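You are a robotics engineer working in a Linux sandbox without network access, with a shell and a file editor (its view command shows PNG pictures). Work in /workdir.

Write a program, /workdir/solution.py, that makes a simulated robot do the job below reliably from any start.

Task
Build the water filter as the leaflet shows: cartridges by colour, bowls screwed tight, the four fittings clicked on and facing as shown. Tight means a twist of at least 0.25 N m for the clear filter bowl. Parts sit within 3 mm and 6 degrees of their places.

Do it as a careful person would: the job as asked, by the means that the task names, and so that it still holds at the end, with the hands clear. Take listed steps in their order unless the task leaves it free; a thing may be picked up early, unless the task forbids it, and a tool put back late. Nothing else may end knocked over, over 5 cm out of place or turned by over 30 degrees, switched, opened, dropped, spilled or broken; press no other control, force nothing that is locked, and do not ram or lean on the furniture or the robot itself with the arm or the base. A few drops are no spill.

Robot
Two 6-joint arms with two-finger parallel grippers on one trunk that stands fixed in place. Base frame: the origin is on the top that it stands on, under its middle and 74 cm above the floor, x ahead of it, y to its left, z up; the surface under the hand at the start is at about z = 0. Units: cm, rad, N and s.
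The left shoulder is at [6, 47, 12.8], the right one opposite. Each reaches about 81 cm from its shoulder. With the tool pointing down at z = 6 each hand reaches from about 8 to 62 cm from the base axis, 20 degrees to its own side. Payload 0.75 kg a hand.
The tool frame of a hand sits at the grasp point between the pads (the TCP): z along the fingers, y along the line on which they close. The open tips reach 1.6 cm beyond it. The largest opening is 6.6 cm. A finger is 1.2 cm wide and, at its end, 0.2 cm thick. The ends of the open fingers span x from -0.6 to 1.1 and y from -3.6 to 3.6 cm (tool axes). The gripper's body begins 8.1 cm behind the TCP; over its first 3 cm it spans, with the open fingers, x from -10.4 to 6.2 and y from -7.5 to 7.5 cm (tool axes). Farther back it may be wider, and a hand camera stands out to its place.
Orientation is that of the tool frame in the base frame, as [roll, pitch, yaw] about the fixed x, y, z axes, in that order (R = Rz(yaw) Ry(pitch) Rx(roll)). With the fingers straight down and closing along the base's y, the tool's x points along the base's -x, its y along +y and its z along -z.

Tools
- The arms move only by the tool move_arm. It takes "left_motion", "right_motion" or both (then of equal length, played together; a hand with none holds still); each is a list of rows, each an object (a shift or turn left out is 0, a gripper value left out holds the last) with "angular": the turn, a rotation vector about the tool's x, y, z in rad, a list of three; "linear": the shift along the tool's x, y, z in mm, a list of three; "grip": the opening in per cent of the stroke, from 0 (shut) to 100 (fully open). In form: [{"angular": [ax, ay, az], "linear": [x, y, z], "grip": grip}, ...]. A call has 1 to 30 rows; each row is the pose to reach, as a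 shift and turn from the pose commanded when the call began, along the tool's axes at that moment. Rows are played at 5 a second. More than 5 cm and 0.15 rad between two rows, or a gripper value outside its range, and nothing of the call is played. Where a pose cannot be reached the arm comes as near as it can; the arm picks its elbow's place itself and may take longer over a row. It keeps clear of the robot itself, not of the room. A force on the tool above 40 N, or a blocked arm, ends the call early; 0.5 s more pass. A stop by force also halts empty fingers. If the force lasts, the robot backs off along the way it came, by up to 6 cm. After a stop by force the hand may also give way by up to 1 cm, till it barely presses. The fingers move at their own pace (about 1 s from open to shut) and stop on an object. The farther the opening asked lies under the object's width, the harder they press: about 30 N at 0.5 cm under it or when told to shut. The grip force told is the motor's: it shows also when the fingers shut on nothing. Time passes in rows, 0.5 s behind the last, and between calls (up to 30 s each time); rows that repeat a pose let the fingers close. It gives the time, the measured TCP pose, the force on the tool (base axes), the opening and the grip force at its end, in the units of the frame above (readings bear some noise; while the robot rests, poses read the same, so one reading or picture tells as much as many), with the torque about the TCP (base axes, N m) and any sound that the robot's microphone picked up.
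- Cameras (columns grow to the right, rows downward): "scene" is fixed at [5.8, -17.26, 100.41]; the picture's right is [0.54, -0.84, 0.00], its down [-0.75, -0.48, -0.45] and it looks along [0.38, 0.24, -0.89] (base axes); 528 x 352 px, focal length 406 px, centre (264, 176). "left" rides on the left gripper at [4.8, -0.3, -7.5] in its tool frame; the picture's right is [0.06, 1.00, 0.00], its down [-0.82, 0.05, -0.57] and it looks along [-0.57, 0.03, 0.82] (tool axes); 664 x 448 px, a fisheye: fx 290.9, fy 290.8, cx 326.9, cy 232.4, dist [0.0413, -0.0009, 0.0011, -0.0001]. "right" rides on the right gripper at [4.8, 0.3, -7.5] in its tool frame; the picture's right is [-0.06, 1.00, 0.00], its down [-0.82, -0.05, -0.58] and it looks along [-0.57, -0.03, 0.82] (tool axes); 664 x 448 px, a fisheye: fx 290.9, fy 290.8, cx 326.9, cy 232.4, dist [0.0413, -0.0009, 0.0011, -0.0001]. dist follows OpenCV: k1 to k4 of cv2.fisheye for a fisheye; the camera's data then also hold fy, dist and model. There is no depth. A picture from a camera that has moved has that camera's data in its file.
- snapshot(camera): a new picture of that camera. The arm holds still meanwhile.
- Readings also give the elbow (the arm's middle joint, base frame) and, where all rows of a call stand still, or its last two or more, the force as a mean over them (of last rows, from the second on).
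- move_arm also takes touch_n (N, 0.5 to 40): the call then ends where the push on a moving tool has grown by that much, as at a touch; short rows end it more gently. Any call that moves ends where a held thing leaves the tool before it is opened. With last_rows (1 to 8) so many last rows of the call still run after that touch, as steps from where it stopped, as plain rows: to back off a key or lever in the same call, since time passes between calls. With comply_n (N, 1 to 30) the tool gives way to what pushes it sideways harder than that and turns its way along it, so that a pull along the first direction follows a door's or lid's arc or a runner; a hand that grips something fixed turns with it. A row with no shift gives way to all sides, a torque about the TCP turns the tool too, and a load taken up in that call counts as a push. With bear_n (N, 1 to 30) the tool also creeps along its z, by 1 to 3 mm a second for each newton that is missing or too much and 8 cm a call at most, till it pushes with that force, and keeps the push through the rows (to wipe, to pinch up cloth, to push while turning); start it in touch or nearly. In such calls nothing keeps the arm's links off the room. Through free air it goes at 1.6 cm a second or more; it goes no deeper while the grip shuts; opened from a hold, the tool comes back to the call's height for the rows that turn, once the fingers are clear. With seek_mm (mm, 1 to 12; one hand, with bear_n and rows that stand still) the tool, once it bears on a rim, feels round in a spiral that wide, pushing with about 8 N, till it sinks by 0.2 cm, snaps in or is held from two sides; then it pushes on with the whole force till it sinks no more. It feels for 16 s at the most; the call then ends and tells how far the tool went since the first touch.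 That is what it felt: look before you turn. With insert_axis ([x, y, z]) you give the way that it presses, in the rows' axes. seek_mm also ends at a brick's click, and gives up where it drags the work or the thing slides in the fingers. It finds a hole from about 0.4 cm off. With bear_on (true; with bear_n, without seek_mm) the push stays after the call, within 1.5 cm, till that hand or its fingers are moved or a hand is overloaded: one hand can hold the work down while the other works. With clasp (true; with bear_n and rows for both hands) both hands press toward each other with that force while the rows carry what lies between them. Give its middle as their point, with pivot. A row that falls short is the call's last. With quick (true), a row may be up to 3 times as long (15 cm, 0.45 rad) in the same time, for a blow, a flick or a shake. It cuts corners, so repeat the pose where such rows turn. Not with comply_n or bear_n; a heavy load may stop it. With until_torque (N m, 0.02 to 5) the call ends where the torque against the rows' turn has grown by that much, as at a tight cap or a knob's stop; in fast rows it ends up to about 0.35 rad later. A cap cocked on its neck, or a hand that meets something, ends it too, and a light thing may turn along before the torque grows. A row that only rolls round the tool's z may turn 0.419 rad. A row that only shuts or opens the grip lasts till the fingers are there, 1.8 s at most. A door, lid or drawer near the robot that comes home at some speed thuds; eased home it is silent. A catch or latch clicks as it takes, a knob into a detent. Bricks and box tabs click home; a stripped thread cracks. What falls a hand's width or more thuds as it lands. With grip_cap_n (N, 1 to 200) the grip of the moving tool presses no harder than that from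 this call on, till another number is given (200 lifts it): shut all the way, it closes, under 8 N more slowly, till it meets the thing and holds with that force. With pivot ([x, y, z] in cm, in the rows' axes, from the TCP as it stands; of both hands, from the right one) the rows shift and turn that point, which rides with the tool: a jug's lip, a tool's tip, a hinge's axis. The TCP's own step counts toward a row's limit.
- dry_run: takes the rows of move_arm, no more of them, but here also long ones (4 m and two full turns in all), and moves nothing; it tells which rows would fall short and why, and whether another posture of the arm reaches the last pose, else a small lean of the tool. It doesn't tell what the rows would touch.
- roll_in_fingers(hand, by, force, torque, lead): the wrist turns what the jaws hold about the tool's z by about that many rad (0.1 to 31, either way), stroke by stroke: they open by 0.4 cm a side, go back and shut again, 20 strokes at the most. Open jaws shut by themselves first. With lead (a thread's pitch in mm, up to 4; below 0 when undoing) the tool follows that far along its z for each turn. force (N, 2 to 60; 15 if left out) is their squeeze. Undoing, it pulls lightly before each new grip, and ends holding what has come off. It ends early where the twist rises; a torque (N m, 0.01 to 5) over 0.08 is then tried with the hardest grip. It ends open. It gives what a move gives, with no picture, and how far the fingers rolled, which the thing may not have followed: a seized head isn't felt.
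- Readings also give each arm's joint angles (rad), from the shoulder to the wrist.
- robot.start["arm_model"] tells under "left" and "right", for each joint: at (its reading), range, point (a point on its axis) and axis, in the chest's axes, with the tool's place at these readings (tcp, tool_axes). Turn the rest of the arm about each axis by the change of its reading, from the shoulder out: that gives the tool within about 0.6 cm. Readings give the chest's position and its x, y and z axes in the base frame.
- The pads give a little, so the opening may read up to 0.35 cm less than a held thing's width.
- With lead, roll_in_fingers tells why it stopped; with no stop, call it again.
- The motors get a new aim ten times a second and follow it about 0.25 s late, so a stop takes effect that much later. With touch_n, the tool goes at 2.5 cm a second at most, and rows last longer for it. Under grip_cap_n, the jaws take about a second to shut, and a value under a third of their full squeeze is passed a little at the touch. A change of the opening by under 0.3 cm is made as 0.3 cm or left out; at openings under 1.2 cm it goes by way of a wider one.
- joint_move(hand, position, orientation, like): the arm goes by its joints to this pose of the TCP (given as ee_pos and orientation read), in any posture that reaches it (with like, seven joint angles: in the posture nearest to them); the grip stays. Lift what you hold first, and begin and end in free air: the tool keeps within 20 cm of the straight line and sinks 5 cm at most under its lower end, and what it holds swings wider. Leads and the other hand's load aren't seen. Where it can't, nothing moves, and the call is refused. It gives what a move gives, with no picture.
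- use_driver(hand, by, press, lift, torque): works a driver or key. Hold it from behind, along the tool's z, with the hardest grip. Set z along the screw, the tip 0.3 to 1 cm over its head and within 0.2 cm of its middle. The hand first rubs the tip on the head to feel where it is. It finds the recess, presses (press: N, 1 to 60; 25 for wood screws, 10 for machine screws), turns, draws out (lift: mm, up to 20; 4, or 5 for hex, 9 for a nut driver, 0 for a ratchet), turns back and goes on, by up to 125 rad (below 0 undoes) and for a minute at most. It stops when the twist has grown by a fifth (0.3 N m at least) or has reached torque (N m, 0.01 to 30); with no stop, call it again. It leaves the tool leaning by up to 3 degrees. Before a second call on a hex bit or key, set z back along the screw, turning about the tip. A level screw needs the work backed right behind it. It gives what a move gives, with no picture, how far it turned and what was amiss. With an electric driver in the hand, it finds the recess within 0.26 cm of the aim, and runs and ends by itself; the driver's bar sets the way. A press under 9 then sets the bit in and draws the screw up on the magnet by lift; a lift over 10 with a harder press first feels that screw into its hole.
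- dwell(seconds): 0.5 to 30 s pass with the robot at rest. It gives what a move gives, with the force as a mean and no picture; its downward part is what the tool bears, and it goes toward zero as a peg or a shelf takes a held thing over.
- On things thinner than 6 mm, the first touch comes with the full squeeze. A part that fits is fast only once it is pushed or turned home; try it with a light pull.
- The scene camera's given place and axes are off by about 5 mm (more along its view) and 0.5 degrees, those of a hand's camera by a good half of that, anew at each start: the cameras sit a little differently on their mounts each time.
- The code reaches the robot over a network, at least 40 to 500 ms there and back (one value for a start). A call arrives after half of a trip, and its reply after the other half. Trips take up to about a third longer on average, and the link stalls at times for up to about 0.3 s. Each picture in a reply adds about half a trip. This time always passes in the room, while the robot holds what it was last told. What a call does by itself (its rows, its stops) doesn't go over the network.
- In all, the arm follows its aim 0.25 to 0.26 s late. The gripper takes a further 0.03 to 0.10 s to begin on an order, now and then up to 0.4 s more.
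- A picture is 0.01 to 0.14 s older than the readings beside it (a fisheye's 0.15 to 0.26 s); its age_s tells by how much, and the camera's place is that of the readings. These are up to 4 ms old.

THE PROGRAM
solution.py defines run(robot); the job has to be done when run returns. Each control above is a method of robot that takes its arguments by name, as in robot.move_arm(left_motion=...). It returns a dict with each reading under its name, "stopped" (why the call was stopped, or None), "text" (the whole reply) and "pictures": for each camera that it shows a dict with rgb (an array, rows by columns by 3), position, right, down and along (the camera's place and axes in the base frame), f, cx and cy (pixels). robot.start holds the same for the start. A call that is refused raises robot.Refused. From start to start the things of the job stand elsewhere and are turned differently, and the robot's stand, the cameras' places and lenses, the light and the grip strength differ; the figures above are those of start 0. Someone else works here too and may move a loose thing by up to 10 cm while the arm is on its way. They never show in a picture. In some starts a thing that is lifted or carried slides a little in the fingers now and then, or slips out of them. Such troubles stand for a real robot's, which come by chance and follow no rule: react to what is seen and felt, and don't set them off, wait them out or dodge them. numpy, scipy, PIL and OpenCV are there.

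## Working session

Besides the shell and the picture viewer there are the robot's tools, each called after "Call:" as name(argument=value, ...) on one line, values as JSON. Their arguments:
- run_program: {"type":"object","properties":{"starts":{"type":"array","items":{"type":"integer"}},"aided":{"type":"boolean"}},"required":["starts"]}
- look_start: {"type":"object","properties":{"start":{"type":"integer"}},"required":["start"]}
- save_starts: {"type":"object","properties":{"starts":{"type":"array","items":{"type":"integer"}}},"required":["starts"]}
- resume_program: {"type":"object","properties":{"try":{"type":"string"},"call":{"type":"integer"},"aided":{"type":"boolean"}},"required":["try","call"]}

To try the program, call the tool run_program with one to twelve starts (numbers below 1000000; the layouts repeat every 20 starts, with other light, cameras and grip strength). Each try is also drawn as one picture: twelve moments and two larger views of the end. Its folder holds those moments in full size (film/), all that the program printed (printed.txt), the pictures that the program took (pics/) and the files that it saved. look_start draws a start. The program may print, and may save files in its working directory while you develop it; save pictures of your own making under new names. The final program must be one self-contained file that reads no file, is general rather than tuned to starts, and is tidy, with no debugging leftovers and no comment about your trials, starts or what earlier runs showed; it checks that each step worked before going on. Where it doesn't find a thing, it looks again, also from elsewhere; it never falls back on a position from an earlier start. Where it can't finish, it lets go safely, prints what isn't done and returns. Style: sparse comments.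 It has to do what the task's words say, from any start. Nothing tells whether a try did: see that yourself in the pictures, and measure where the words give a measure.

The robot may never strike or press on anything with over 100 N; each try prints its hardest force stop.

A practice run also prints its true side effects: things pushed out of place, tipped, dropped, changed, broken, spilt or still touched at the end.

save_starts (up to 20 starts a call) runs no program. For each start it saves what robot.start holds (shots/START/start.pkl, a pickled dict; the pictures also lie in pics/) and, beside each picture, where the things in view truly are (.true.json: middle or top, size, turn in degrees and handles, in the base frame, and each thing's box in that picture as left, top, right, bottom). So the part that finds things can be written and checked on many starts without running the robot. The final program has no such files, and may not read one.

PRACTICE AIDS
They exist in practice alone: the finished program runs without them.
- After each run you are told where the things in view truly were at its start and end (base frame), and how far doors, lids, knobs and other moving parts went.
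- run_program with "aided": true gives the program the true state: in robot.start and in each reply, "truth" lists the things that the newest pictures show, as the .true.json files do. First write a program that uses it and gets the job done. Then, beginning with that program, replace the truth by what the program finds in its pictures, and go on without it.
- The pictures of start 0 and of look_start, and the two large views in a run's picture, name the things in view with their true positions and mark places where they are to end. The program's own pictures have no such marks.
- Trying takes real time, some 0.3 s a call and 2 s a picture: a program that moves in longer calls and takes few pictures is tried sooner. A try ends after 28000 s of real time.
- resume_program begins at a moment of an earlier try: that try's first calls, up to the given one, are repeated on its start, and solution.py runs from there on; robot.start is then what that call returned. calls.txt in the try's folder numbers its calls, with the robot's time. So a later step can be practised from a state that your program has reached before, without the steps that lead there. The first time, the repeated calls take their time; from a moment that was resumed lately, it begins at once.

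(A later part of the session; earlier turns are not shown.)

```bash
cd /workdir && cat src/h_hands.py src/i_job.py
```

```text
SPINS = np.array([upright((0, 0, 0), np.radians(a)) for a in range(-180, 180, 10)])
Take = namedtuple('Take', 'cost arm hand grip on goal', defaults=(None,) * 3)


def both(points, opening):
    """Points of one finger, on both."""
    return np.vstack([(points + Y * opening / 2) * [1, side, 1] for side in (1, -1)])


def steep(hands):
    """Those of some poses in which the fingers point down and close about level."""
    return np.nonzero((hands[:, 2, 2] < -0.57) & (np.abs(hands[:, 2, 1]) < 0.45))[0]


def easiest(takes):
    return next((t for t in sorted(takes, key=lambda t: t.cost) if t.cost < np.inf and t.arm.reaches(t.hand)), None)


class Hands(Scout):
    """Takes parts up and carries them. A take has the hand `on` its part, and the part's `goal` in the base's frame."""

    def strain(self, arm, hand, opening, rise, posts):
        """How awkward it is to have the hand at a pose and to lift it from there."""
        wrist = hand[:3, 3] - 20 * hand[:3, 2] - arm.chain.shoulder
        far, near = max(norm(wrist), norm(wrist + Z * rise)), norm(wrist[:2])
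        if far > 59 or near < 14 or abs(arm.roll(hand)) > 165:
            return np.inf
        points = carry(hand, np.vstack([both(SHANK, opening), HOUSING]))
        behind = 15 - carry(inv(self.base()), points)[:, 0].max()
        room = min(self.room(points, posts).min(), points[:, 2].min() - MAT, behind)
        if room < 0.2:
            return np.inf
        return max(0, far - 53) ** 2 / 5 + max(0, 24 - near) / 3 + 2 * max(0, 1.8 - room) ** 2 + 10 * abs(hand[2, 1])

    def takes(self, thing, T, leans=None):
        """The best ways to take a part that lies at T, for each arm, grip and lean."""
        posts = self.posts(thing)
        under = np.vstack([posts, self.stands])
        for rank, grip in enumerate(thing.kind.grips):
            tips = np.vstack([both(TIP, grip.opening), both(TIP, grip.width)])
            for lean in leans or grip.leans:
                hands, options = T @ np.array([grip.hand(side, lean) for side in grip.sides]), []
                for hand in hands[steep(hands)]:
                    low = carry(hand, tips)
                    lift = max(0, np.max(self.floor(low, under) + 0.02 - low[:, 2]))
                    if lift < grip.dip - 0.12:
                        cost = 12 * rank + 6 * lift + abs(heading_of(hand)) / 30 + abs(175 - tilt_of(hand)) / 10
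                        cost += 7 * sum(norm(gap(hand, tried) * [1, 1, 1, 6, 6, 6]) < 1.5 for tried in thing.tries)
                        options.append((cost, raised(hand, lift)))
                for arm in self.arms:
                    takes = [Take(cost + self.strain(arm, hand, grip.opening, 4, posts), arm, hand, grip, inv(T) @ hand)
                             for cost, hand in options]
                    yield from filter(None, [easiest([t]) for t in takes] if thing.kind.faces else [easiest(takes)])

    def plan(self, thing, takes, seat, low, high):
        """The easiest of some takes with which a part can be held between two heights over a seat."""
        posts, goals, options = self.posts(thing), seat[None] if thing.kind.faces else seat @ SPINS, []
        for take in takes:
            hands = raised(self.base(), low) @ goals @ take.on
            for k in steep(hands):
                cost = self.strain(take.arm, hands[k], take.grip.opening, high - low, posts) + abs(heading_of(hands[k])) / 60
                options.append(take._replace(cost=take.cost + cost, hand=hands[k], goal=goals[k]))
        return easiest(options)

    def direct(self, thing, T, seat):
        return self.plan(thing, self.takes(thing, T), seat, 1.9 * (thing.kind is RING), thing.kind.mouth + 0.8)

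    def detour(self, thing, seat):
        """The take that sets a part down on the mat, more upright or within better reach."""
        kind, base, best = thing.kind, self.base(), (95 + tilt_of(thing.pose), None)
        takes, posts = list(self.takes(thing, thing.pose, range(-130, 131, 10))), np.vstack([self.posts(thing), self.stands])
        strips = np.array([[[x, y + strip, 0] for x in np.arange(-14, 5, 0.5) for y in np.arange(-4, 4, 0.5)] for strip in range(-28, 29, 8)])
        spots = [s[np.argmax(np.minimum(self.room(carry(base, s), posts), 4.6) - 0.01 * np.abs(s[:, 0] + 10))] for s in strips]
        for rest in (kind.laid(R, spot) for R in kind.falls() for spot in spots):
            room = self.room(carry(base @ rest, kind.points[::3]) * [1, 1, 0] + MAT * Z, posts).min()
            take = room > 0.3 and tilt_of(rest) < best[0] and self.plan(thing, takes, rest, 0, 6)
            if take and take.cost + tilt_of(rest) < best[0]:
                onward = self.direct(thing, base @ rest, seat)
                cost = take.cost + (onward.cost if onward else 100) + tilt_of(rest) + 2 * max(0, 1.2 - room)
                best = min(best, (cost, take), key=lambda option: option[0])
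        return best[1]

    def pick(self, thing, take):
        arm, grip, kind = take.arm, take.grip, thing.kind

        def goal(height):
            return raised(thing.pose @ take.on, height)

        over = kind.heights(thing.pose)[1] + 2.6 - goal(0)[2, 3]
        thing.tries.append(goal(0))
        self.make_way(arm)
        arm.width = grip.opening
        self.travel(arm, goal(over))
        for height, slack in ((over, 0.8), (0.45, 0.25)):
            if height < over:
                arm.move(goal(height), step=0.8)
            if not self.see(self.look(arm), thing, slack):
                raise Trouble(f'the {kind.name} is not where it was')
            arm.settle(goal(height), 0.2, tries=2)
        arm.settle(goal(0), 0.08, 1.0 * Z)
        arm.grip(0, kind.squeeze)
        if abs(arm.opening - grip.width + 0.1) > min(0.45, 0.5 * grip.width):
            raise Trouble(f'the fingers missed the {kind.name}')
        hold = inv(arm.hand()) @ thing.pose
        point, axis = carry(hold, grip.point), hold[:3, 2]
        centring = twist(np.r_[0, -grip.wall - point[1], 0, axis[1] * np.cross(Y, axis)], point)
        arm.held, arm.grasp, arm.hold = thing, grip, centring @ hold
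        arm.move(raised(arm.hand(), 2.5), step=0.8)
        self.watch(arm, needed=True)

    def watch(self, arm, needed=False):
        """Looks at the base and at the part in the hand."""
        if not self.see_held(self.look(arm)) and needed and not self.see_held(self.look(arm)):
            raise Trouble(f'the {arm.held.kind.name} is not seen in the hand')

    def offset(self, arm, goal):
        """How far the held part is from a goal."""
        return (inv(self.base()) @ arm.hand() @ arm.hold - goal)[:3, 3]

    def centred(self, arm, goal, height):
        """The hand's pose that holds its part straight over a goal."""
        return raised(self.base() @ goal, height) @ inv(arm.hold)

    def align(self, arm, goal, height, within):
        """Brings the held part over its goal by sight."""
        for patience in (1, 1, 1.5, 2, 2.5, 3):
            self.watch(arm, needed=True)
            if self.strain(arm, self.centred(arm, goal, height), arm.grasp.width, 0, self.posts()) == np.inf:
                raise Trouble(f'the {arm.held.kind.name} has slid too far in the fingers')
            off = self.offset(arm, goal) - height * Z
            close = norm(off[:2]) < 0.25 and abs(off[2]) < 0.5
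            if arm.settle(self.centred(arm, goal, height), patience * within, arm.hold[:3, 3]) and close:
                return
        raise Trouble(f'the {arm.held.kind.name} would not line up')

    def set_down(self, arm, goal):
        """Stands the held part on the mat or on its holder."""
        for height, move in ((5.5, self.travel), (1.6, Arm.move)):
            move(arm, self.centred(arm, goal, height))
            self.watch(arm)
            arm.settle(self.centred(arm, goal, height), 0.08, arm.hold[:3, 3])
        arm.move(self.centred(arm, goal, 0.5), step=0.5, free=False)
        arm.press(self.centred(arm, goal, 0), 3)
        self.watch(arm)
        self.leave(arm, self.release(arm))

    def release(self, arm):
        thing = arm.let_go()
        arm.grip(arm.grasp.opening - 0.3)
        return thing

    def leave(self, arm, thing):
        """Lifts the open hand off a part."""
        hand = arm.hand()
        arm.move(raised(hand, max(thing.kind.heights(thing.pose)[1] + 2.6 - hand[2, 3], 1)), step=0.8)

    def free_hands(self):
        """Puts back what is held, opens the fingers and lifts them clear."""
        for arm in self.arms:
            if arm.held:
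                with suppress(Trouble):
                    self.set_down(arm, inv(self.base()) @ arm.held.pose)
            if arm.held:
                self.release(arm)
            if self.lowest(arm, arm.hand()) < HIGH - 2.2:
                arm.grip(arm.opening + 1.2)
                self.climb(arm, HIGH - 1.7)
SHIFTS = ((0, 0), (0, 0), (-0.2, 0), (0.2, 0), (0, 0.2), (0, -0.2), (-0.4, 0), (0.4, 0))
SEATED = np.array([0.15, 0.15, 0.3, 0.03, 0.03, 0.08])
TIGHT = 0.4


class Job(Hands):
    """Builds the filter."""

    def seatings(self, thing, seat):
        """The ways in which a part may sit on its seat; a ring may hang on the rim of its socket."""
        T = self.base() @ seat
        return [T] + [T @ frame(0.68 * Z, turn(0.26 * axis)) for axis in CIRCLE[:-1:6] if thing.kind is RING]

    def review(self, arm, thing, seat):
        """Looks how a part that was let go sits on its seat, and takes the hand off it."""
        def seen():
            view = self.look(arm)
            thing.place(self.base() @ seat, SEATED)
            return self.see(view, thing, 0.05, self.seatings(thing, seat))

        near = thing.kind is not SPOUT and seen()
        self.leave(arm, thing)
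        if not (near or seen()):
            raise Trouble(f'the {thing.kind.name} is not seen on its seat')

    def insert(self, arm, goal):
        """Pushes the held part onto its seat. Where it stops on the rim, it is tried again a little to one side."""
        kind = arm.held.kind
        for shift in SHIFTS:
            aim = frame((*shift, 0)) @ goal
            self.align(arm, aim, kind.mouth + 0.5, 0.05)
            arm.move(self.centred(arm, aim, kind.mouth - 0.6), step=0.4, free=False)
            if kind is PLUG or self.offset(arm, goal)[2] < kind.mouth - 0.3:
                self.watch(arm)
                for force in kind.pushes:
                    height = self.offset(arm, goal)[2] - (0.9 if force < 10 else 0.4)
                    arm.press(self.centred(arm, aim, max(0, height)), force)
                    self.watch(arm)
                    if self.offset(arm, goal)[2] < 0.12 and force >= 20:
                        break
                if self.offset(arm, goal)[2] < 0.5:
                    return
            arm.move(self.centred(arm, aim, kind.mouth + 0.6), step=0.5, free=False)
        raise Trouble(f'the {kind.name} would not go on')

    def place(self, thing, take, seat):
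        kind, arm, goal = thing.kind, take.arm, take.goal
        self.pick(thing, take)
        self.travel(arm, self.centred(arm, goal, kind.mouth + 1.3))
        if kind is RING:
            self.align(arm, goal, kind.mouth + 0.5, 0.05)
        elif kind is BOWL:
            self.align(arm, goal, kind.mouth + 0.3, 0.15)
            arm.move(self.centred(arm, goal, 2.1), step=1.0)
            self.align(arm, goal, 1.6, 0.05)
            for force in (2, 6):
                arm.press(self.centred(arm, goal, 0.5), force)
                self.watch(arm)
        else:
            self.insert(arm, goal)
        self.review(arm, self.release(arm), seat)

    def touch(self, thing, point, opening, yaw=0.0):
        """Brings fingertips over a point in the base's frame; gives the arm and its pose for a shift and turn at that point."""
        grip, posts, options = thing.kind.grips[0], self.posts(thing), []
        for side, lean in product(grip.sides, grip.leans):
            R, edge = pointing(np.radians(side), np.radians(lean)), np.clip(lean / 5 + 1, -1, 1)
            tip = np.array([0.45 + 0.35 * edge, 0, 1.51 + 0.04 * edge])
            on = frame(point - R @ tip, R)
            options += [Take(self.strain(arm, self.base() @ on, opening, 3, posts) + abs(side) / 60 + abs(lean - grip.leans[0]) / 10
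                             + norm(gap(arm.hand(), self.base() @ on)[:3]) / 30, arm, self.base() @ on, tip, on) for arm in self.arms]
        best = easiest(options)
        if not best:
            raise Trouble(f'no hand can press on the {thing.kind.name}')

        def touching(shift, yaw=yaw):
            return self.base() @ twist(np.r_[shift, 0, 0, yaw], point) @ best.on

        arm, over = best.arm, thing.kind.heights(thing.pose)[1] - MAT - point[2] + 1.2
        self.make_way(arm)
        arm.width = opening
        self.travel(arm, touching(over * Z))
        if thing.kind is SPOUT:
            self.look(arm)
            arm.settle(touching(over * Z), 0.15, best.grip, tries=2)
            arm.move(touching(0.9 * Z), step=0.8)
        self.look(arm)
        arm.settle(touching((0.45 if thing.kind is SPOUT else 0.9) * Z), 0.06, best.grip)
        return arm, touching

    def push_ring(self, thing, seat):
        """Pushes the high side of a ring down and off the rim of its socket."""
        T = inv(self.base()) @ thing.pose
        out = -unit(T[:3, 2] * [1, 1, 0] + 0.1 * (T - seat)[:3, 3] * [1, 1, 0])
        high = carry(T, 2.62 * unit(out @ T[:3, :3] * [1, 1, 0]) + 0.48 * Z)
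        arm, touching = self.touch(thing, high - 0.08 * out, 0)
        arm.press(touching(0.25 * out - 0.7 * Z), 4)
        arm.move(touching(0.25 * out + 1.0 * Z), step=0.5, free=False)
        arm.grip(3)
        self.review(arm, thing, seat)

    def push_home(self, thing, seat):
        """Pushes on a part with the fingertips. The spout is held lightly meanwhile, turned to face as it should."""
        kind, off = thing.kind, inv(self.base() @ seat) @ thing.pose
        height, opening = kind.pushed_at
        above = np.clip(off[2, 3], 0, 0.2) if kind is SPOUT else off[2, 3]
        arm, touching = self.touch(thing, carry(seat, (height + above) * Z), opening, np.radians(heading_of(off)) * (kind is SPOUT))
        if kind is SPOUT:
            arm.grip(1.4)
            arm.grip(0, 3)
            arm.move(touching(0.4 * Z, 0), free=False)
        for force in (14, 22, 30):
            arm.press(touching(min(0.1 - above, 0) * Z, 0), force)
            if arm.snapped:
                break
        if kind is not SPOUT:
            arm.move(touching(0.9 * Z), step=0.5, free=False)
        arm.grip(kind.grips[0].opening)
        self.review(arm, thing, seat)

    def sweep(self, thing, seat):
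        """The arm and lean that can turn a bowl on its socket farthest, and the headings between which they can."""
        grip, posts, options = BOWL.grips[0], self.posts(thing), []
        for arm, lean in product(self.arms, grip.leans):
            run = []
            for heading in range(-140, 141, 5):
                hand = self.base() @ seat @ grip.hand(heading, lean)
                easy = self.strain(arm, hand, STROKE, 1.0, posts) < 4.5 and arm.reaches(hand)
                run = run + [heading] if easy else []
                if len(run) > 6:
                    first, last = run[-1], run[-27:][0]
                    options.append((first - last - 1.5 * lean - abs(first + last) / 20, arm, lean, first, last))
        if not options:
            raise Trouble('no hand can turn the bowl')
        return max(options, key=lambda option: option[0])[1:]

    def stroke(self, arm, seat, degrees, step):
        """Turns the gripped bowl clockwise about its axis; tells whether its twist stopped the hand."""
        start, axis = arm.hand(), carry(self.base() @ seat, (0, 0, 0))
        angles = np.linspace(0, -np.radians(degrees), int(degrees / step) + 2)[1:]
        aims, _, _ = arm.course([twist(np.r_[0, 0, 0, 0, 0, a], axis) @ start for a in angles])
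        arm.send([aim + arm.give(aim, 5) for aim in aims + aims[-1:]], until_torque=TIGHT)
        return 'torque' in arm.stopped

    def screw(self, thing, seat):
        """Turns a bowl till it resists, and then once more, slowly and with a new grip."""
        arm, lean, first, last = self.sweep(thing, seat)

        def around(heading, height=0.3):
            return raised(self.base() @ seat, height) @ BOWL.grips[0].hand(heading, lean)

        self.make_way(arm)
        arm.width = STROKE
        self.travel(arm, self.within_reach(arm, around(first, 4.7)))
        self.look(arm)
        arm.settle(self.within_reach(arm, around(first, 4.7)), 0.15, tries=2)
        arm.move(around(first), step=0.8)
        idle, resists = 0.27, False
        for _ in range(int(1500 / (first - last)) + 3):
            arm.grip(0)
            if abs(arm.opening - 5.3) > 0.45:
                raise Trouble('the fingers missed the bowl')
            slowly = resists
            resists = self.stroke(arm, seat, 10, 0.5 if slowly else 5) or arm.torque[2] > idle + 0.3
            tight = slowly and resists
            if not resists:
                idle = min(idle, arm.torque[2])
                resists = self.stroke(arm, seat, first - last - 10, 5)
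            arm.relax()
            arm.grip(STROKE)
            if tight:
                break
            self.look(arm)
            arm.regain()
            now = heading_of(inv(self.base()) @ arm.hand())
            arm.follow([around(h) for h in np.linspace(now, first, int(abs(first - now) / 7) + 2)])
        self.review(arm, thing, seat)
        thing.fast = tight and (inv(self.base() @ seat) @ thing.pose)[2, 3] < 0.25

    def advance(self, thing, seat):
        """Does what a part needs next, going by how it lies; tells when it needs nothing more."""
        kind, off = thing.kind, inv(self.base() @ seat) @ thing.pose
        aside, height, tilt, turned = norm(off[:2, 3]), off[2, 3], tilt_of(off), abs(heading_of(off)) * kind.faces
        if kind.faces and aside < 0.8:
            thing.fast = self.left.snapped or self.right.snapped
        if thing.fast or kind is not BOWL and not kind.faces and aside < 0.3 and abs(height) < 0.2 and tilt < 5:
            return True
        if kind is RING and aside < 0.9 and abs(height) < 1.8:
            self.push_ring(thing, seat)
        elif aside < 0.8 and abs(height) < (1.0 if kind is BOWL else kind.mouth - 0.4) and tilt < 10 and turned < (15 if kind is SPOUT else 2.7):
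            (self.screw if kind is BOWL else self.push_home)(thing, seat)
        else:
            take = self.direct(thing, thing.pose, seat)
            awkward = not take or kind is BOWL and take.cost > 7 and not thing.moved
            detour = awkward and self.detour(thing, seat)
            if detour:
                self.pick(thing, detour)
                self.set_down(detour.arm, detour.goal)
                thing.moved = True
            elif take:
                self.place(thing, take, seat)
            else:
                raise Trouble(f'no hand can take the {kind.name} to its place')
        return False

    def fit(self, kind, seat):
        parts = [t for t in self.things if t.kind is kind and t.seat is None]
        if not parts:
            raise Trouble(f'no {kind.name} was found')
        thing = min(parts, key=lambda t: norm(t.pose[:2, 3] - self.base()[:2, 3]))
        self.left.snapped = self.right.snapped = False
        for _ in range(20):
            if thing.lost:
                self.free_hands()
                self.refind(thing, self.seatings(thing, seat))
            try:
                if self.advance(thing, seat):
                    return self.fix(thing, seat)
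            except Trouble as trouble:
                print(f'Trying again: {trouble}.')
                thing.lost = True
        raise Trouble(f'the {kind.name} could not be fitted')

    def to_do(self):
        return [step for step in STEPS if not any(thing.seat is step[1] for thing in self.things)]

    def finish(self):
        with suppress(Trouble):
            self.free_hands()
        for arm in self.arms:
            with suppress(Trouble):
                self.park(arm)
        for kind, _, place in self.to_do():
            print(f'Not done: the {kind.name} on {place}.')


def run(robot):
    job = Job(robot)
    try:
        job.prepare()
        for kind, seat, _ in job.to_do():
            job.fit(kind, seat)
    except Trouble as trouble:
        print(f'Stopped: {trouble}.')
    job.finish()
```

```bash
cd /workdir && cat src/b_vision.py; cat dev/kin.py
```

```text
class Solid:
    """A convex piece of one colour."""

    def __init__(self, points, colour=None, weight=1.0):
        hull = ConvexHull(points)
        self.colour, self.weight = colour, weight
        self.points = hull.points[hull.vertices]
        self.centre = (self.points.min(0) + self.points.max(0)) / 2
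        self.radius = np.linalg.norm(self.points - self.centre, axis=1).max()
        self.planes, face = np.unique(hull.equations.round(6), axis=0, return_inverse=True)
        face = face.ravel()
        f, k = np.nonzero(face[:, None] < face[hull.neighbors])
        self.faces = np.c_[face[f], face[hull.neighbors[f, k]]]
        self.a = hull.points[hull.simplices[f, (k + 1) % 3]]
        self.b = hull.points[hull.simplices[f, (k + 2) % 3]]

    def outline(self, eye, step):
        """Points on the silhouette, `step` radians apart, with their outward normals."""
        front = self.planes[:, :3] @ eye + self.planes[:, 3] > 0
        rim = front[self.faces[:, 0]] != front[self.faces[:, 1]]
        a, b = self.a[rim], self.b[rim]
        n = np.cross(a - eye, b - eye)
        span = np.arctan2(np.linalg.norm(n, axis=1), np.sum((a - eye) * (b - eye), axis=1))
        n = unit(n) * np.sign(n @ (eye - self.centre))[:, None]
        run = np.cumsum(span)
        at = np.arange(step / 2, span.sum(), max(step, span.sum() / 160))
        i = np.searchsorted(run, at)
        return b[i] + (a[i] - b[i]) * ((run[i] - at) / span[i])[:, None], n[i]

    def hit(self, eye, rays):
        """Distance along each ray at which it enters the piece."""
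        depth = np.full(len(rays), np.inf)
        to = self.centre - eye
        near = np.nonzero(to @ to - np.maximum(rays @ to, 0) ** 2 < self.radius ** 2)[0]
        slope = rays[near] @ self.planes[:, :3].T + 1e-12
        t = -(self.planes[:, :3] @ eye + self.planes[:, 3]) / slope
        enter = np.where(slope < 0, t, 0).max(1)
        through = enter < np.where(slope > 0, t, np.inf).min(1)
        depth[near[through]] = enter[through]
        return depth


def lathe(profile, colour=None, at=(0, 0, 0), axis=Z, weight=1.0, sides=32):
    """A convex solid of revolution from (radius, height) pairs."""
    u = unit(np.cross(axis, X if abs(axis[0]) < 0.9 else Y))
    a = np.arange(sides)[:, None] * 2 * np.pi / sides
    circle = np.cos(a) * u + np.sin(a) * np.cross(axis, u)
    return Solid(np.vstack([circle * r + axis * h + at for r, h in profile]), colour, weight)


def block(low, high, colour=None, bevel=0.0, weight=1.0):
    """A box; a bevel rounds its edges."""
    signs = np.array([[x, y, z] for x in (-1, 1) for y in (-1, 1) for z in (-1, 1)])
    middle, half = np.add(low, high) / 2, np.subtract(high, low) / 2 - bevel
    ball = unit(np.array([[x, y, z] for x in (0, 1) for y in (0, 1) for z in (0, 1)][1:], float))
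    return Solid(np.vstack([middle + s * (half + bevel * ball) for s in signs]), colour, weight)


class Tube:
    """A round bar along a path."""

    def __init__(self, path, radius, colour, weight=1.0):
        run = np.r_[0, np.cumsum(np.linalg.norm(np.diff(path, axis=0), axis=1))]
        at = np.arange(0, run[-1], radius / 2)
        self.path = np.array([np.interp(at, run, c) for c in np.transpose(path)]).T
        self.along = unit(np.gradient(self.path, axis=0))
        self.radius, self.colour, self.weight = radius, colour, weight
        self.points = np.vstack([self.path[::4] + side * radius * axis for axis in (X, Y, Z) for side in (1, -1)])

    def outline(self, eye, step):
        run = np.cumsum(np.linalg.norm(np.gradient(unit(self.path - eye), axis=0), axis=1))
        i = np.unique(np.searchsorted(run, np.arange(0, run[-1], step)))
        path = self.path[i]
        across = unit(np.cross(self.along[i], path - eye))
        back = self.radius * (eye - path) / np.sum((eye - path) ** 2, axis=1, keepdims=True)
        n = unit(np.vstack([back + across, back - across]))
        return np.vstack([path, path]) + self.radius * n, n

    def hit(self, eye, rays):
        to = self.path - eye
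        ahead = rays @ to.T
        inside = self.radius ** 2 - np.sum(to ** 2, axis=1) + ahead ** 2
        return np.where((inside > 0) & (ahead > 0), ahead - np.sqrt(np.abs(inside)), np.inf).min(1)


COLOURS = {
    'red': (lambda r, g, b: r - np.maximum(g, b), 0.5),
    'blue': (lambda r, g, b: b - r, 0.45),
    'band': (lambda r, g, b: b - r, 0.2),
    'yellow': (lambda r, g, b: (r + g) / 2 - b, 0.35),
    'green': (lambda r, g, b: g - r, 0.25),
    'dark': (lambda r, g, b: -np.maximum(np.maximum(r, g), b), None),
    'mirror': (lambda r, g, b: -g, None),
    'white': (lambda r, g, b: 1.5 * np.minimum(np.minimum(r, g), b), None),
    'glass': (lambda r, g, b: 2 * (b - r), None),
    'grey': (lambda r, g, b: 5 * (r + b - 2 * g), None),
    'chrome': (lambda r, g, b: g, None),
}
FAINT = {'glass': 1.5, 'grey': 1.0, 'chrome': 2.5}  # for these, any contrast counts as an edge


def gradient(picture, blur):
    picture = cv2.GaussianBlur(picture, (0, 0), blur)
    return np.dstack([cv2.Sobel(picture, cv2.CV_32F, *d) for d in ((1, 0), (0, 1))])


def busy(light):
    """Where a picture is full of highlights, as it is on chrome."""
    share = np.clip(2.5 * np.linalg.norm(gradient(light, 0.8), axis=2) - 0.25, 0, 1)
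    for step, size in ((cv2.MORPH_CLOSE, 5), (cv2.MORPH_OPEN, 7), (cv2.MORPH_ERODE, 3)):
        share = cv2.morphologyEx(share, step, cv2.getStructuringElement(cv2.MORPH_ELLIPSE, (size, size)))
    return share


def sample(picture, uv):
    uv = uv.astype(np.float32)
    return cv2.remap(picture, uv[..., 0], uv[..., 1], cv2.INTER_LINEAR, borderMode=cv2.BORDER_REPLICATE)


class View:
    """A picture with its camera; `read` is the camera's pose as the robot tells it."""

    def __init__(self, picture):
        self.rgb = np.asarray(picture['rgb'], np.float32)
        self.size = np.array(self.rgb.shape[1::-1])
        axes = np.array([picture[k] for k in ('right', 'down', 'along')], float).T
        self.read = frame(picture['position'], Rotation.from_matrix(axes).as_matrix())
        self.f = np.array([picture['f'], picture.get('fy', picture['f'])])
        self.c = np.array([picture['cx'], picture['cy']]) - 0.5
        self.dist = picture.get('dist')
        self.fisheye = picture.get('model') == 'fisheye'
        self.slopes, self.busy = {}, busy(self.shade('chrome'))

    def bend(self, angle):
        if not self.fisheye:
            return np.tan(np.minimum(angle, 1.5))
        return angle * np.polyval(np.r_[self.dist[::-1], 1], angle ** 2)

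    def pixel(self, P):
        off = np.hypot(P[..., 0], P[..., 1]) + 1e-12
        return P[..., :2] * (self.bend(np.arctan2(off, P[..., 2])) / off)[..., None] * self.f + self.c

    def ray(self, uv):
        xy = (np.asarray(uv, float) - self.c) / self.f
        table = np.linspace(0, 1.5, 600)
        angle = np.interp(np.linalg.norm(xy, axis=-1), self.bend(table), table)[..., None]
        return np.concatenate([unit(xy) * np.sin(angle), np.cos(angle)], axis=-1)

    def inside(self, uv, margin=4):
        ok = np.all((uv > margin) & (uv < self.size - 1 - margin), axis=-1)
        return ok & (np.linalg.norm(uv - self.c, axis=-1) < self.size[0] / 2 - 8) if self.fisheye else ok

    def shade(self, colour, rgb=None):
        """How much each pixel is of a colour."""
        rgb = np.log((self.rgb if rgb is None else rgb) + 12)
        return COLOURS[colour][0](rgb[..., 0], rgb[..., 1], rgb[..., 2])

    def slope(self, colour):
        """The blurred gradient of a colour."""
        if colour not in self.slopes:
            shade, least = 0.4 * self.busy if colour == 'chrome' else self.shade(colour), COLOURS[colour][1]
            self.slopes[colour] = gradient(np.clip(shade, 0.3 * least, 1.5 * least) if least else shade, 1.8)
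        return self.slopes[colour]


def first_hit(scene, rays):
    """For rays of the camera: the depth and colour of the first piece of the scene they meet."""
    depth, colour = np.full(len(rays), np.inf), np.full(len(rays), '', object)
    for pieces, T in scene:
        eye, local = inv(T)[:3, 3], rays @ T[:3, :3]
        for piece in pieces:
            d = piece.hit(eye, local)
            nearer = d < depth
            depth[nearer], colour[nearer] = d[nearer], piece.colour
    return depth, colour


class Edges:
    """The visible outline of a model at pose T in the camera's frame."""

    def __init__(self, view, pieces, T, others=(), spacing=3.0):
        self.view = view
        eye = inv(T)[:3, 3]
        found = [(*p.outline(eye, spacing / view.f[0]), i) for i, p in enumerate(pieces) if p.colour and p.weight]
        P, N = np.vstack([f[0] for f in found]), np.vstack([f[1] for f in found])
        index = np.concatenate([np.full(len(f[0]), f[2]) for f in found])
        colour = np.array([p.colour for p in pieces], object)[index]
        Pc, Nc = carry(T, P), N @ T[:3, :3].T
        uv, depth = view.pixel(Pc), np.linalg.norm(Pc, axis=1)
        scene = [(pieces, T), *others]
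        _, colour_in = first_hit(scene, unit(unit(Pc) - 2 * Nc / view.f[0]))
        depth_on, _ = first_hit(scene, unit(unit(Pc) + 0.3 * Nc / view.f[0]))
        depth_out, colour_out = first_hit(scene, unit(unit(Pc) + 3 * Nc / view.f[0]))
        seen = view.inside(uv) & (colour_in == colour) & (colour_out != colour) & (depth_on > depth - 0.05)
        seen &= (depth_out > depth) | (np.not_equal(colour_out, None) & (depth_out > depth - 0.5))
        seen &= (colour != 'glass') | (colour_out != 'band')
        along = view.pixel(Pc + 0.01 * unit(np.cross(Pc, Nc))) - uv
        normal = unit(along[:, ::-1] * [1, -1])
        normal *= np.sign(np.sum(normal * (view.pixel(Pc + 0.01 * Nc) - uv), axis=1))[:, None]
        self.P, self.uv, self.normal = P[seen], uv[seen], normal[seen]
        self.colour, self.index = colour[seen], index[seen]
        self.weight = np.array([p.weight for p in pieces])[self.index]

    def response(self, uv, reach):
        """Strength of an edge of the right kind at whole pixels along each normal."""
        steps = np.arange(-reach - 2, reach + 3)
        line = uv[:, None] + steps[:, None] * self.normal[:, None]
        side = self.normal[:, None, ::-1] * [1, -1]
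        rgb = sum(sample(self.view.rgb, line + k * side) for k in (-1, 0, 1)) / 3
        change = np.linalg.norm(rgb[:, 2:] - rgb[:, :-2], axis=2)
        score = np.zeros((len(uv), 2 * reach + 1))
        for colour in set(self.colour):
            mine = self.colour == colour
            shade, least = self.view.shade(colour, rgb[mine]), COLOURS[colour][1]
            score[mine] = shade[:, :-4] - shade[:, 4:]
            if colour == 'grey':
                change[mine] = 0.6 * change[mine] + 70 * np.maximum(shade[:, :-2] - shade[:, 2:], 0)
            if colour in FAINT:
                light = np.log(rgb[mine] + 12)
                contrast = FAINT[colour] * np.abs(light[:, :-4] - light[:, 4:]).max(2)
                score[mine] = contrast + np.maximum(score[mine], 0)
            if colour == 'chrome':
                outside = sample(self.view.busy, line[mine, 4:] + 2 * self.normal[mine, None])
                score[mine] = np.minimum(contrast, 0.6) * (1 - 0.85 * outside)
            if least:
                score[mine] *= np.clip(2 * shade[:, :-4] / least - 1, 0, 1) * np.clip(1.5 - shade[:, 4:] / np.maximum(shade[:, :-4], 0.01), 0.5, 1)
        return np.clip(score, 0, 0.6) * self.view.inside(line[:, 2:-2], 2), change

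    def search(self, reach):
        """Looks along each normal for the edge; keeps its pixel and how sure it is."""
        score, change = self.response(self.uv, reach)
        left, mid, right = change[:, :-2], change[:, 1:-1], change[:, 2:]
        offset = np.arange(-reach, reach + 1)
        peak = score * (mid >= left) * (mid > right) * np.clip(mid / 12, 0, 1) * (mid / (mid.max(1, keepdims=True) + 1e-6)) ** 0.3
        i, k = np.arange(len(score)), np.argmax(peak * np.exp(-0.5 * (offset / reach) ** 2), axis=1)
        fine = 0.5 * (left[i, k] - right[i, k]) / np.minimum(left[i, k] - 2 * mid[i, k] + right[i, k], -1e-6)
        self.found = self.uv + (offset[k] + np.clip(fine, -0.5, 0.5))[:, None] * self.normal
        self.sure = np.clip((peak[i, k] - 0.08) / 0.2, 0, 1)

    def tinted(self):
        """Where a piece that has no hue shows one."""
        hue = np.ptp(np.log(sample(self.view.rgb, (self.uv - 3 * self.normal)[None])[0] + 12), axis=1)
        return (hue > 0.45) & np.isin(self.colour, ('dark', 'white', 'grey'))

    def pixels(self, T):
        return self.view.pixel(carry(T, self.P))

    def misfit(self, T):
        return np.sum((self.pixels(T) - self.found) * self.normal, axis=1)

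    def support(self, uv):
        """For each of many placings of the outline: the share of it that lies on edges."""
        uv, score = uv.astype(np.float32), np.zeros(len(uv))
        for colour in set(self.colour):
            mine = self.colour == colour
            slope = cv2.remap(self.view.slope(colour), uv[:, mine, 0], uv[:, mine, 1], cv2.INTER_NEAREST)
            fall = -np.sum(slope * self.normal[mine], axis=2)
            score += np.clip(2.5 * fall, 0, 1) @ self.weight[mine]
        return score / (self.weight.sum() + 5)


class Fit:
    """Lays a model on a picture's edges.

    place(x) is its pose in the camera's frame, for `size` unknowns x of unit spread;
    others(T) lists what else is in view when it stands at T.
    """

    def __init__(self, view, pieces, place, size, others):
        self.place = place

        def edges(spacing):
            T = place(self.x)
            return Edges(view, pieces, T, others(T), spacing)

        results = []
        for rough in (True, False):
            self.x, self.cov = np.zeros(size), np.eye(size)
            if rough:
                self.scatter(edges(5.0))
            for reach in (6, 4, 3, 2):
                outline = edges(3.0)
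                if len(outline.P) < 10:
                    break
                self.refine(outline, reach)
            good = np.zeros(len(outline.P), bool)
            if len(good) >= 10:
                good = (np.abs(outline.misfit(place(self.x))) < 1.2) & (outline.sure > 0.3) & ~outline.tinted()
            count = good @ outline.weight
            results.append((count / max(outline.weight.sum(), 1), count, self.x, self.cov, outline, good))
            if results[-1][0] > 0.85:
                break
        self.share, self.count, self.x, self.cov, self.edges, self.good = max(results, key=lambda r: r[0] * r[1])

    def slopes(self, measure):
        now = measure(self.place(self.x))
        return now, np.array([measure(self.place(self.x + 1e-3 * d)) - now for d in np.eye(len(self.x))]) / 1e-3

    def scatter(self, edges):
        """Tries many placings along the unknowns that move the outline most."""
        if len(edges.P) < 6:
            return
        uv, J = self.slopes(edges.pixels)
        ways, size, _ = np.linalg.svd(J.reshape(len(J), -1), full_matrices=False)
        ways = ways[:, size > 0.7 * np.sqrt(len(uv))]
        J, best, random = np.tensordot(ways.T, J, 1), np.zeros((1, ways.shape[1])), np.random.default_rng(0)
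        for scale, count in ((1.3, 4000), (0.35, 1500), (0.12, 800)):
            tries = best[random.integers(len(best), size=count)] + scale * random.normal(size=(count, len(J)))
            tries = np.vstack([best, tries])
            score = edges.support(uv + np.tensordot(tries, J, 1)) - 0.004 * np.sum(tries ** 2, axis=1)
            best = tries[np.argsort(-score)[:20]]
        self.x = ways @ best[0]

    def refine(self, edges, reach):
        edges.search(reach)
        r, J = self.slopes(edges.misfit)
        step, least = np.zeros(len(J)), max(0.6, reach / 4)
        for width in np.geomspace(reach, least, 6):
            w = edges.sure * edges.weight / (1 + ((r + step @ J) / width) ** 2) ** 2 / (2 * least) ** 2
            self.cov = np.linalg.inv((J * w) @ J.T + np.eye(len(J)))
            step = -self.cov @ (J @ (w * r) + self.x)
        self.x = self.x + step


def scan(view, camera, pieces, cells, size, others):
    """The best supported pose in each cell of a level grid, the best first."""
    found = []
    for cell in cells:
        T = inv(camera) @ cell
        if not view.inside(view.pixel(T[:3, 3]), 0):
            continue
        edges = Edges(view, pieces, T, others, spacing=4.0)
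        if len(edges.P) < 12:
            continue
        steps = np.linspace(-size / 2, size / 2, int(size * view.f[0] / norm(T[:3, 3]) / 3) + 2)
        shifts = np.array([[x, y, 0] for x in steps for y in steps])
        score = edges.support(view.pixel(carry(T, edges.P) + (shifts @ camera[:3, :3])[:, None]))
        found.append((score.max(), frame(shifts[score.argmax()]) @ cell))
    return sorted(found, key=lambda f: -f[0])
"""kin.py STEP [N] [-v]: kinematic dry runs of the recovery from fallen poses, on checkpoints of run 031"""
import sys; sys.path.insert(0,'/workdir/dev')
from show import *
from multiprocessing import Pool
from collections import Counter
exec(open('/workdir/dev/xl.py').read().split('def traced')[0])
S=dict(job=None,worst=(9,''),phase='',thing=None,log=[])
def check(arm):
    job=S['job']; hand=arm.hand(); posts=job.posts(S['thing'])
    for name,P in (('shank',both(SHANK,arm.opening)),('housing',HOUSING)):
        P=carry(hand,P); r=min(job.room(P,posts).min(),P[:,2].min()-MAT)
        if r<S['worst'][0]: S['worst']=(r,f'{name} in {S["phase"]}')
    if arm.held and S['phase']=='travel':
        P=carry(hand@arm.hold,arm.held.kind.points[::2]); r=job.room(P,posts).min()+0.5
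        if r<S['worst'][0]: S['worst']=(r,f'load in {S["phase"]}')
def send(self,aims,**how):
    for aim in aims:
        q=aim+self.lag(aim,0); jump=np.abs(q-self.q).max(); self.q=q; check(self)
        if jump>0.6: S['log'].append(f'joint jump {jump:.1f} in {S["phase"]}'); S['flip']=1
    self.aim=aims[-1]; self.opening=max(self.width,S.get('w',0) if self.width==0 else 0); return True
def jump(self,aim): self.q=aim+self.lag(aim,0); self.aim,self.aim_known=aim,True
Arm.send=send; Arm.jump=jump; Arm.learn=lambda *a:None
Arm.press=lambda self,goal,force: self.move(goal)
def settle(self,goal,*a,**k):
    self.q=self.joints(goal,self.q)[0]; return norm(gap(self.hand(),goal)[:3])<0.2
Arm.settle=settle
Job.look=lambda self,arm,hand=None: hand is not None and self.travel(arm,self.within_reach(arm,hand))
Job.see=lambda *a,**k: True; Job.see_held=lambda *a,**k: True
def phased(name):
    f=getattr(Job,name)
    def g(self,*a,**k):
        old,S['phase']=S['phase'],name
        if name=='pick': S['w']=a[1].grip.width-0.1; S['log'].append('pick '+brief(a[0])+brief(a[1])); S['picks']+=1
        try: return f(self,*a,**k)
        except Trouble as e:
            if not hasattr(e,'at'): e.at=name
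            raise
        finally: S['phase']=old
    setattr(Job,name,g)
for n in 'travel pick set_down align insert leave'.split(): phased(n)
class Done(Exception): pass
def review(self,arm,thing,seat): self.leave(arm,thing); raise Done
Job.review=review
def trial(a):
    step,k=a; rng=np.random.default_rng(1000*step+k); r=f'031_start{[8,9,10,12,13,14,15,16,17,18,19][k%11]}'
    job=restore(None,pickle.load(open(sorted(glob.glob(rundir(r)+'/ck_0*.pkl'))[step],'rb'))); kind,seat,_=STEPS[step]; thing=nearest(job,kind)
    for t in job.things: t.tries=[]
    S.update(job=job,worst=(9,''),thing=thing,log=[],picks=0,flip=0)
    falls=[R for R in kind.falls() if R[2,2]<0.9 and not (kind is BOWL and R[2,2]<-0.9)] or [np.eye(3)]
    posts=np.vstack([job.posts(thing),job.stands])
    for _ in range(500):
        share=rng.random()*(rng.random()<0.4); p=thing.pose[:3,3]*(1-share)+share*(job.base()@seat)[:3,3]+rng.normal(size=3)*3.5; p[2]=MAT
        T=kind.laid(turn(Z*rng.random()*6.3)@falls[rng.integers(len(falls))],p); P=carry(T,kind.points); L=carry(inv(job.base()),P)
        if job.room(P,posts).min()>0 and L[:,0].min()>-17.5 and L[:,0].max()<8.5 and abs(L[:,1]).max()<38: break
    thing.place(T); first=brief(inv(job.base())@T); t0=time.time(); result='too many'; errors=[]
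    for _ in range(7):
        try: job.advance(thing,seat)
        except Done: result='ok'; break
        except Trouble as e:
            e=f"{getattr(e,'at','')}: {str(e).split('[')[0]}"; S['log'].append('!! '+e); errors.append(e)
            try: job.free_hands()
            except Trouble as e2: result='stuck: '+e; break
            if errors[-2:]==[e,e] : result=e; break
    if result=='ok' and errors: result='ok after '+errors[0]
    if S['worst'][0]<0: result+=' HIT '+S['worst'][1]
    if S['flip']: result+=' FLIP'
    return k,result,S['picks'],first,round(S['worst'][0],1),time.time()-t0,S['log']
if __name__=='__main__':
    for step in map(int,sys.argv[1].split(',')):
        ks=range(int(sys.argv[2])) if ':' not in sys.argv[2] else map(int,sys.argv[2].strip(':').split(':'))
        R=Pool(2).map(trial,[(step,k) for k in ks],1)
        print(STEPS[step][0].name,'picks',dict(Counter(r[2] for r in R if r[1].startswith('ok'))),f'{np.mean([r[5] for r in R]):.0f}s')
        for res,c in Counter(r[1] for r in R).most_common(): print('  ',c,res,'' if res=='ok' else [r[0] for r in R if r[1]==res])
        if '-v' in sys.argv:
            for r in R: print(r[:5],*r[6],sep='\n     ')
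```

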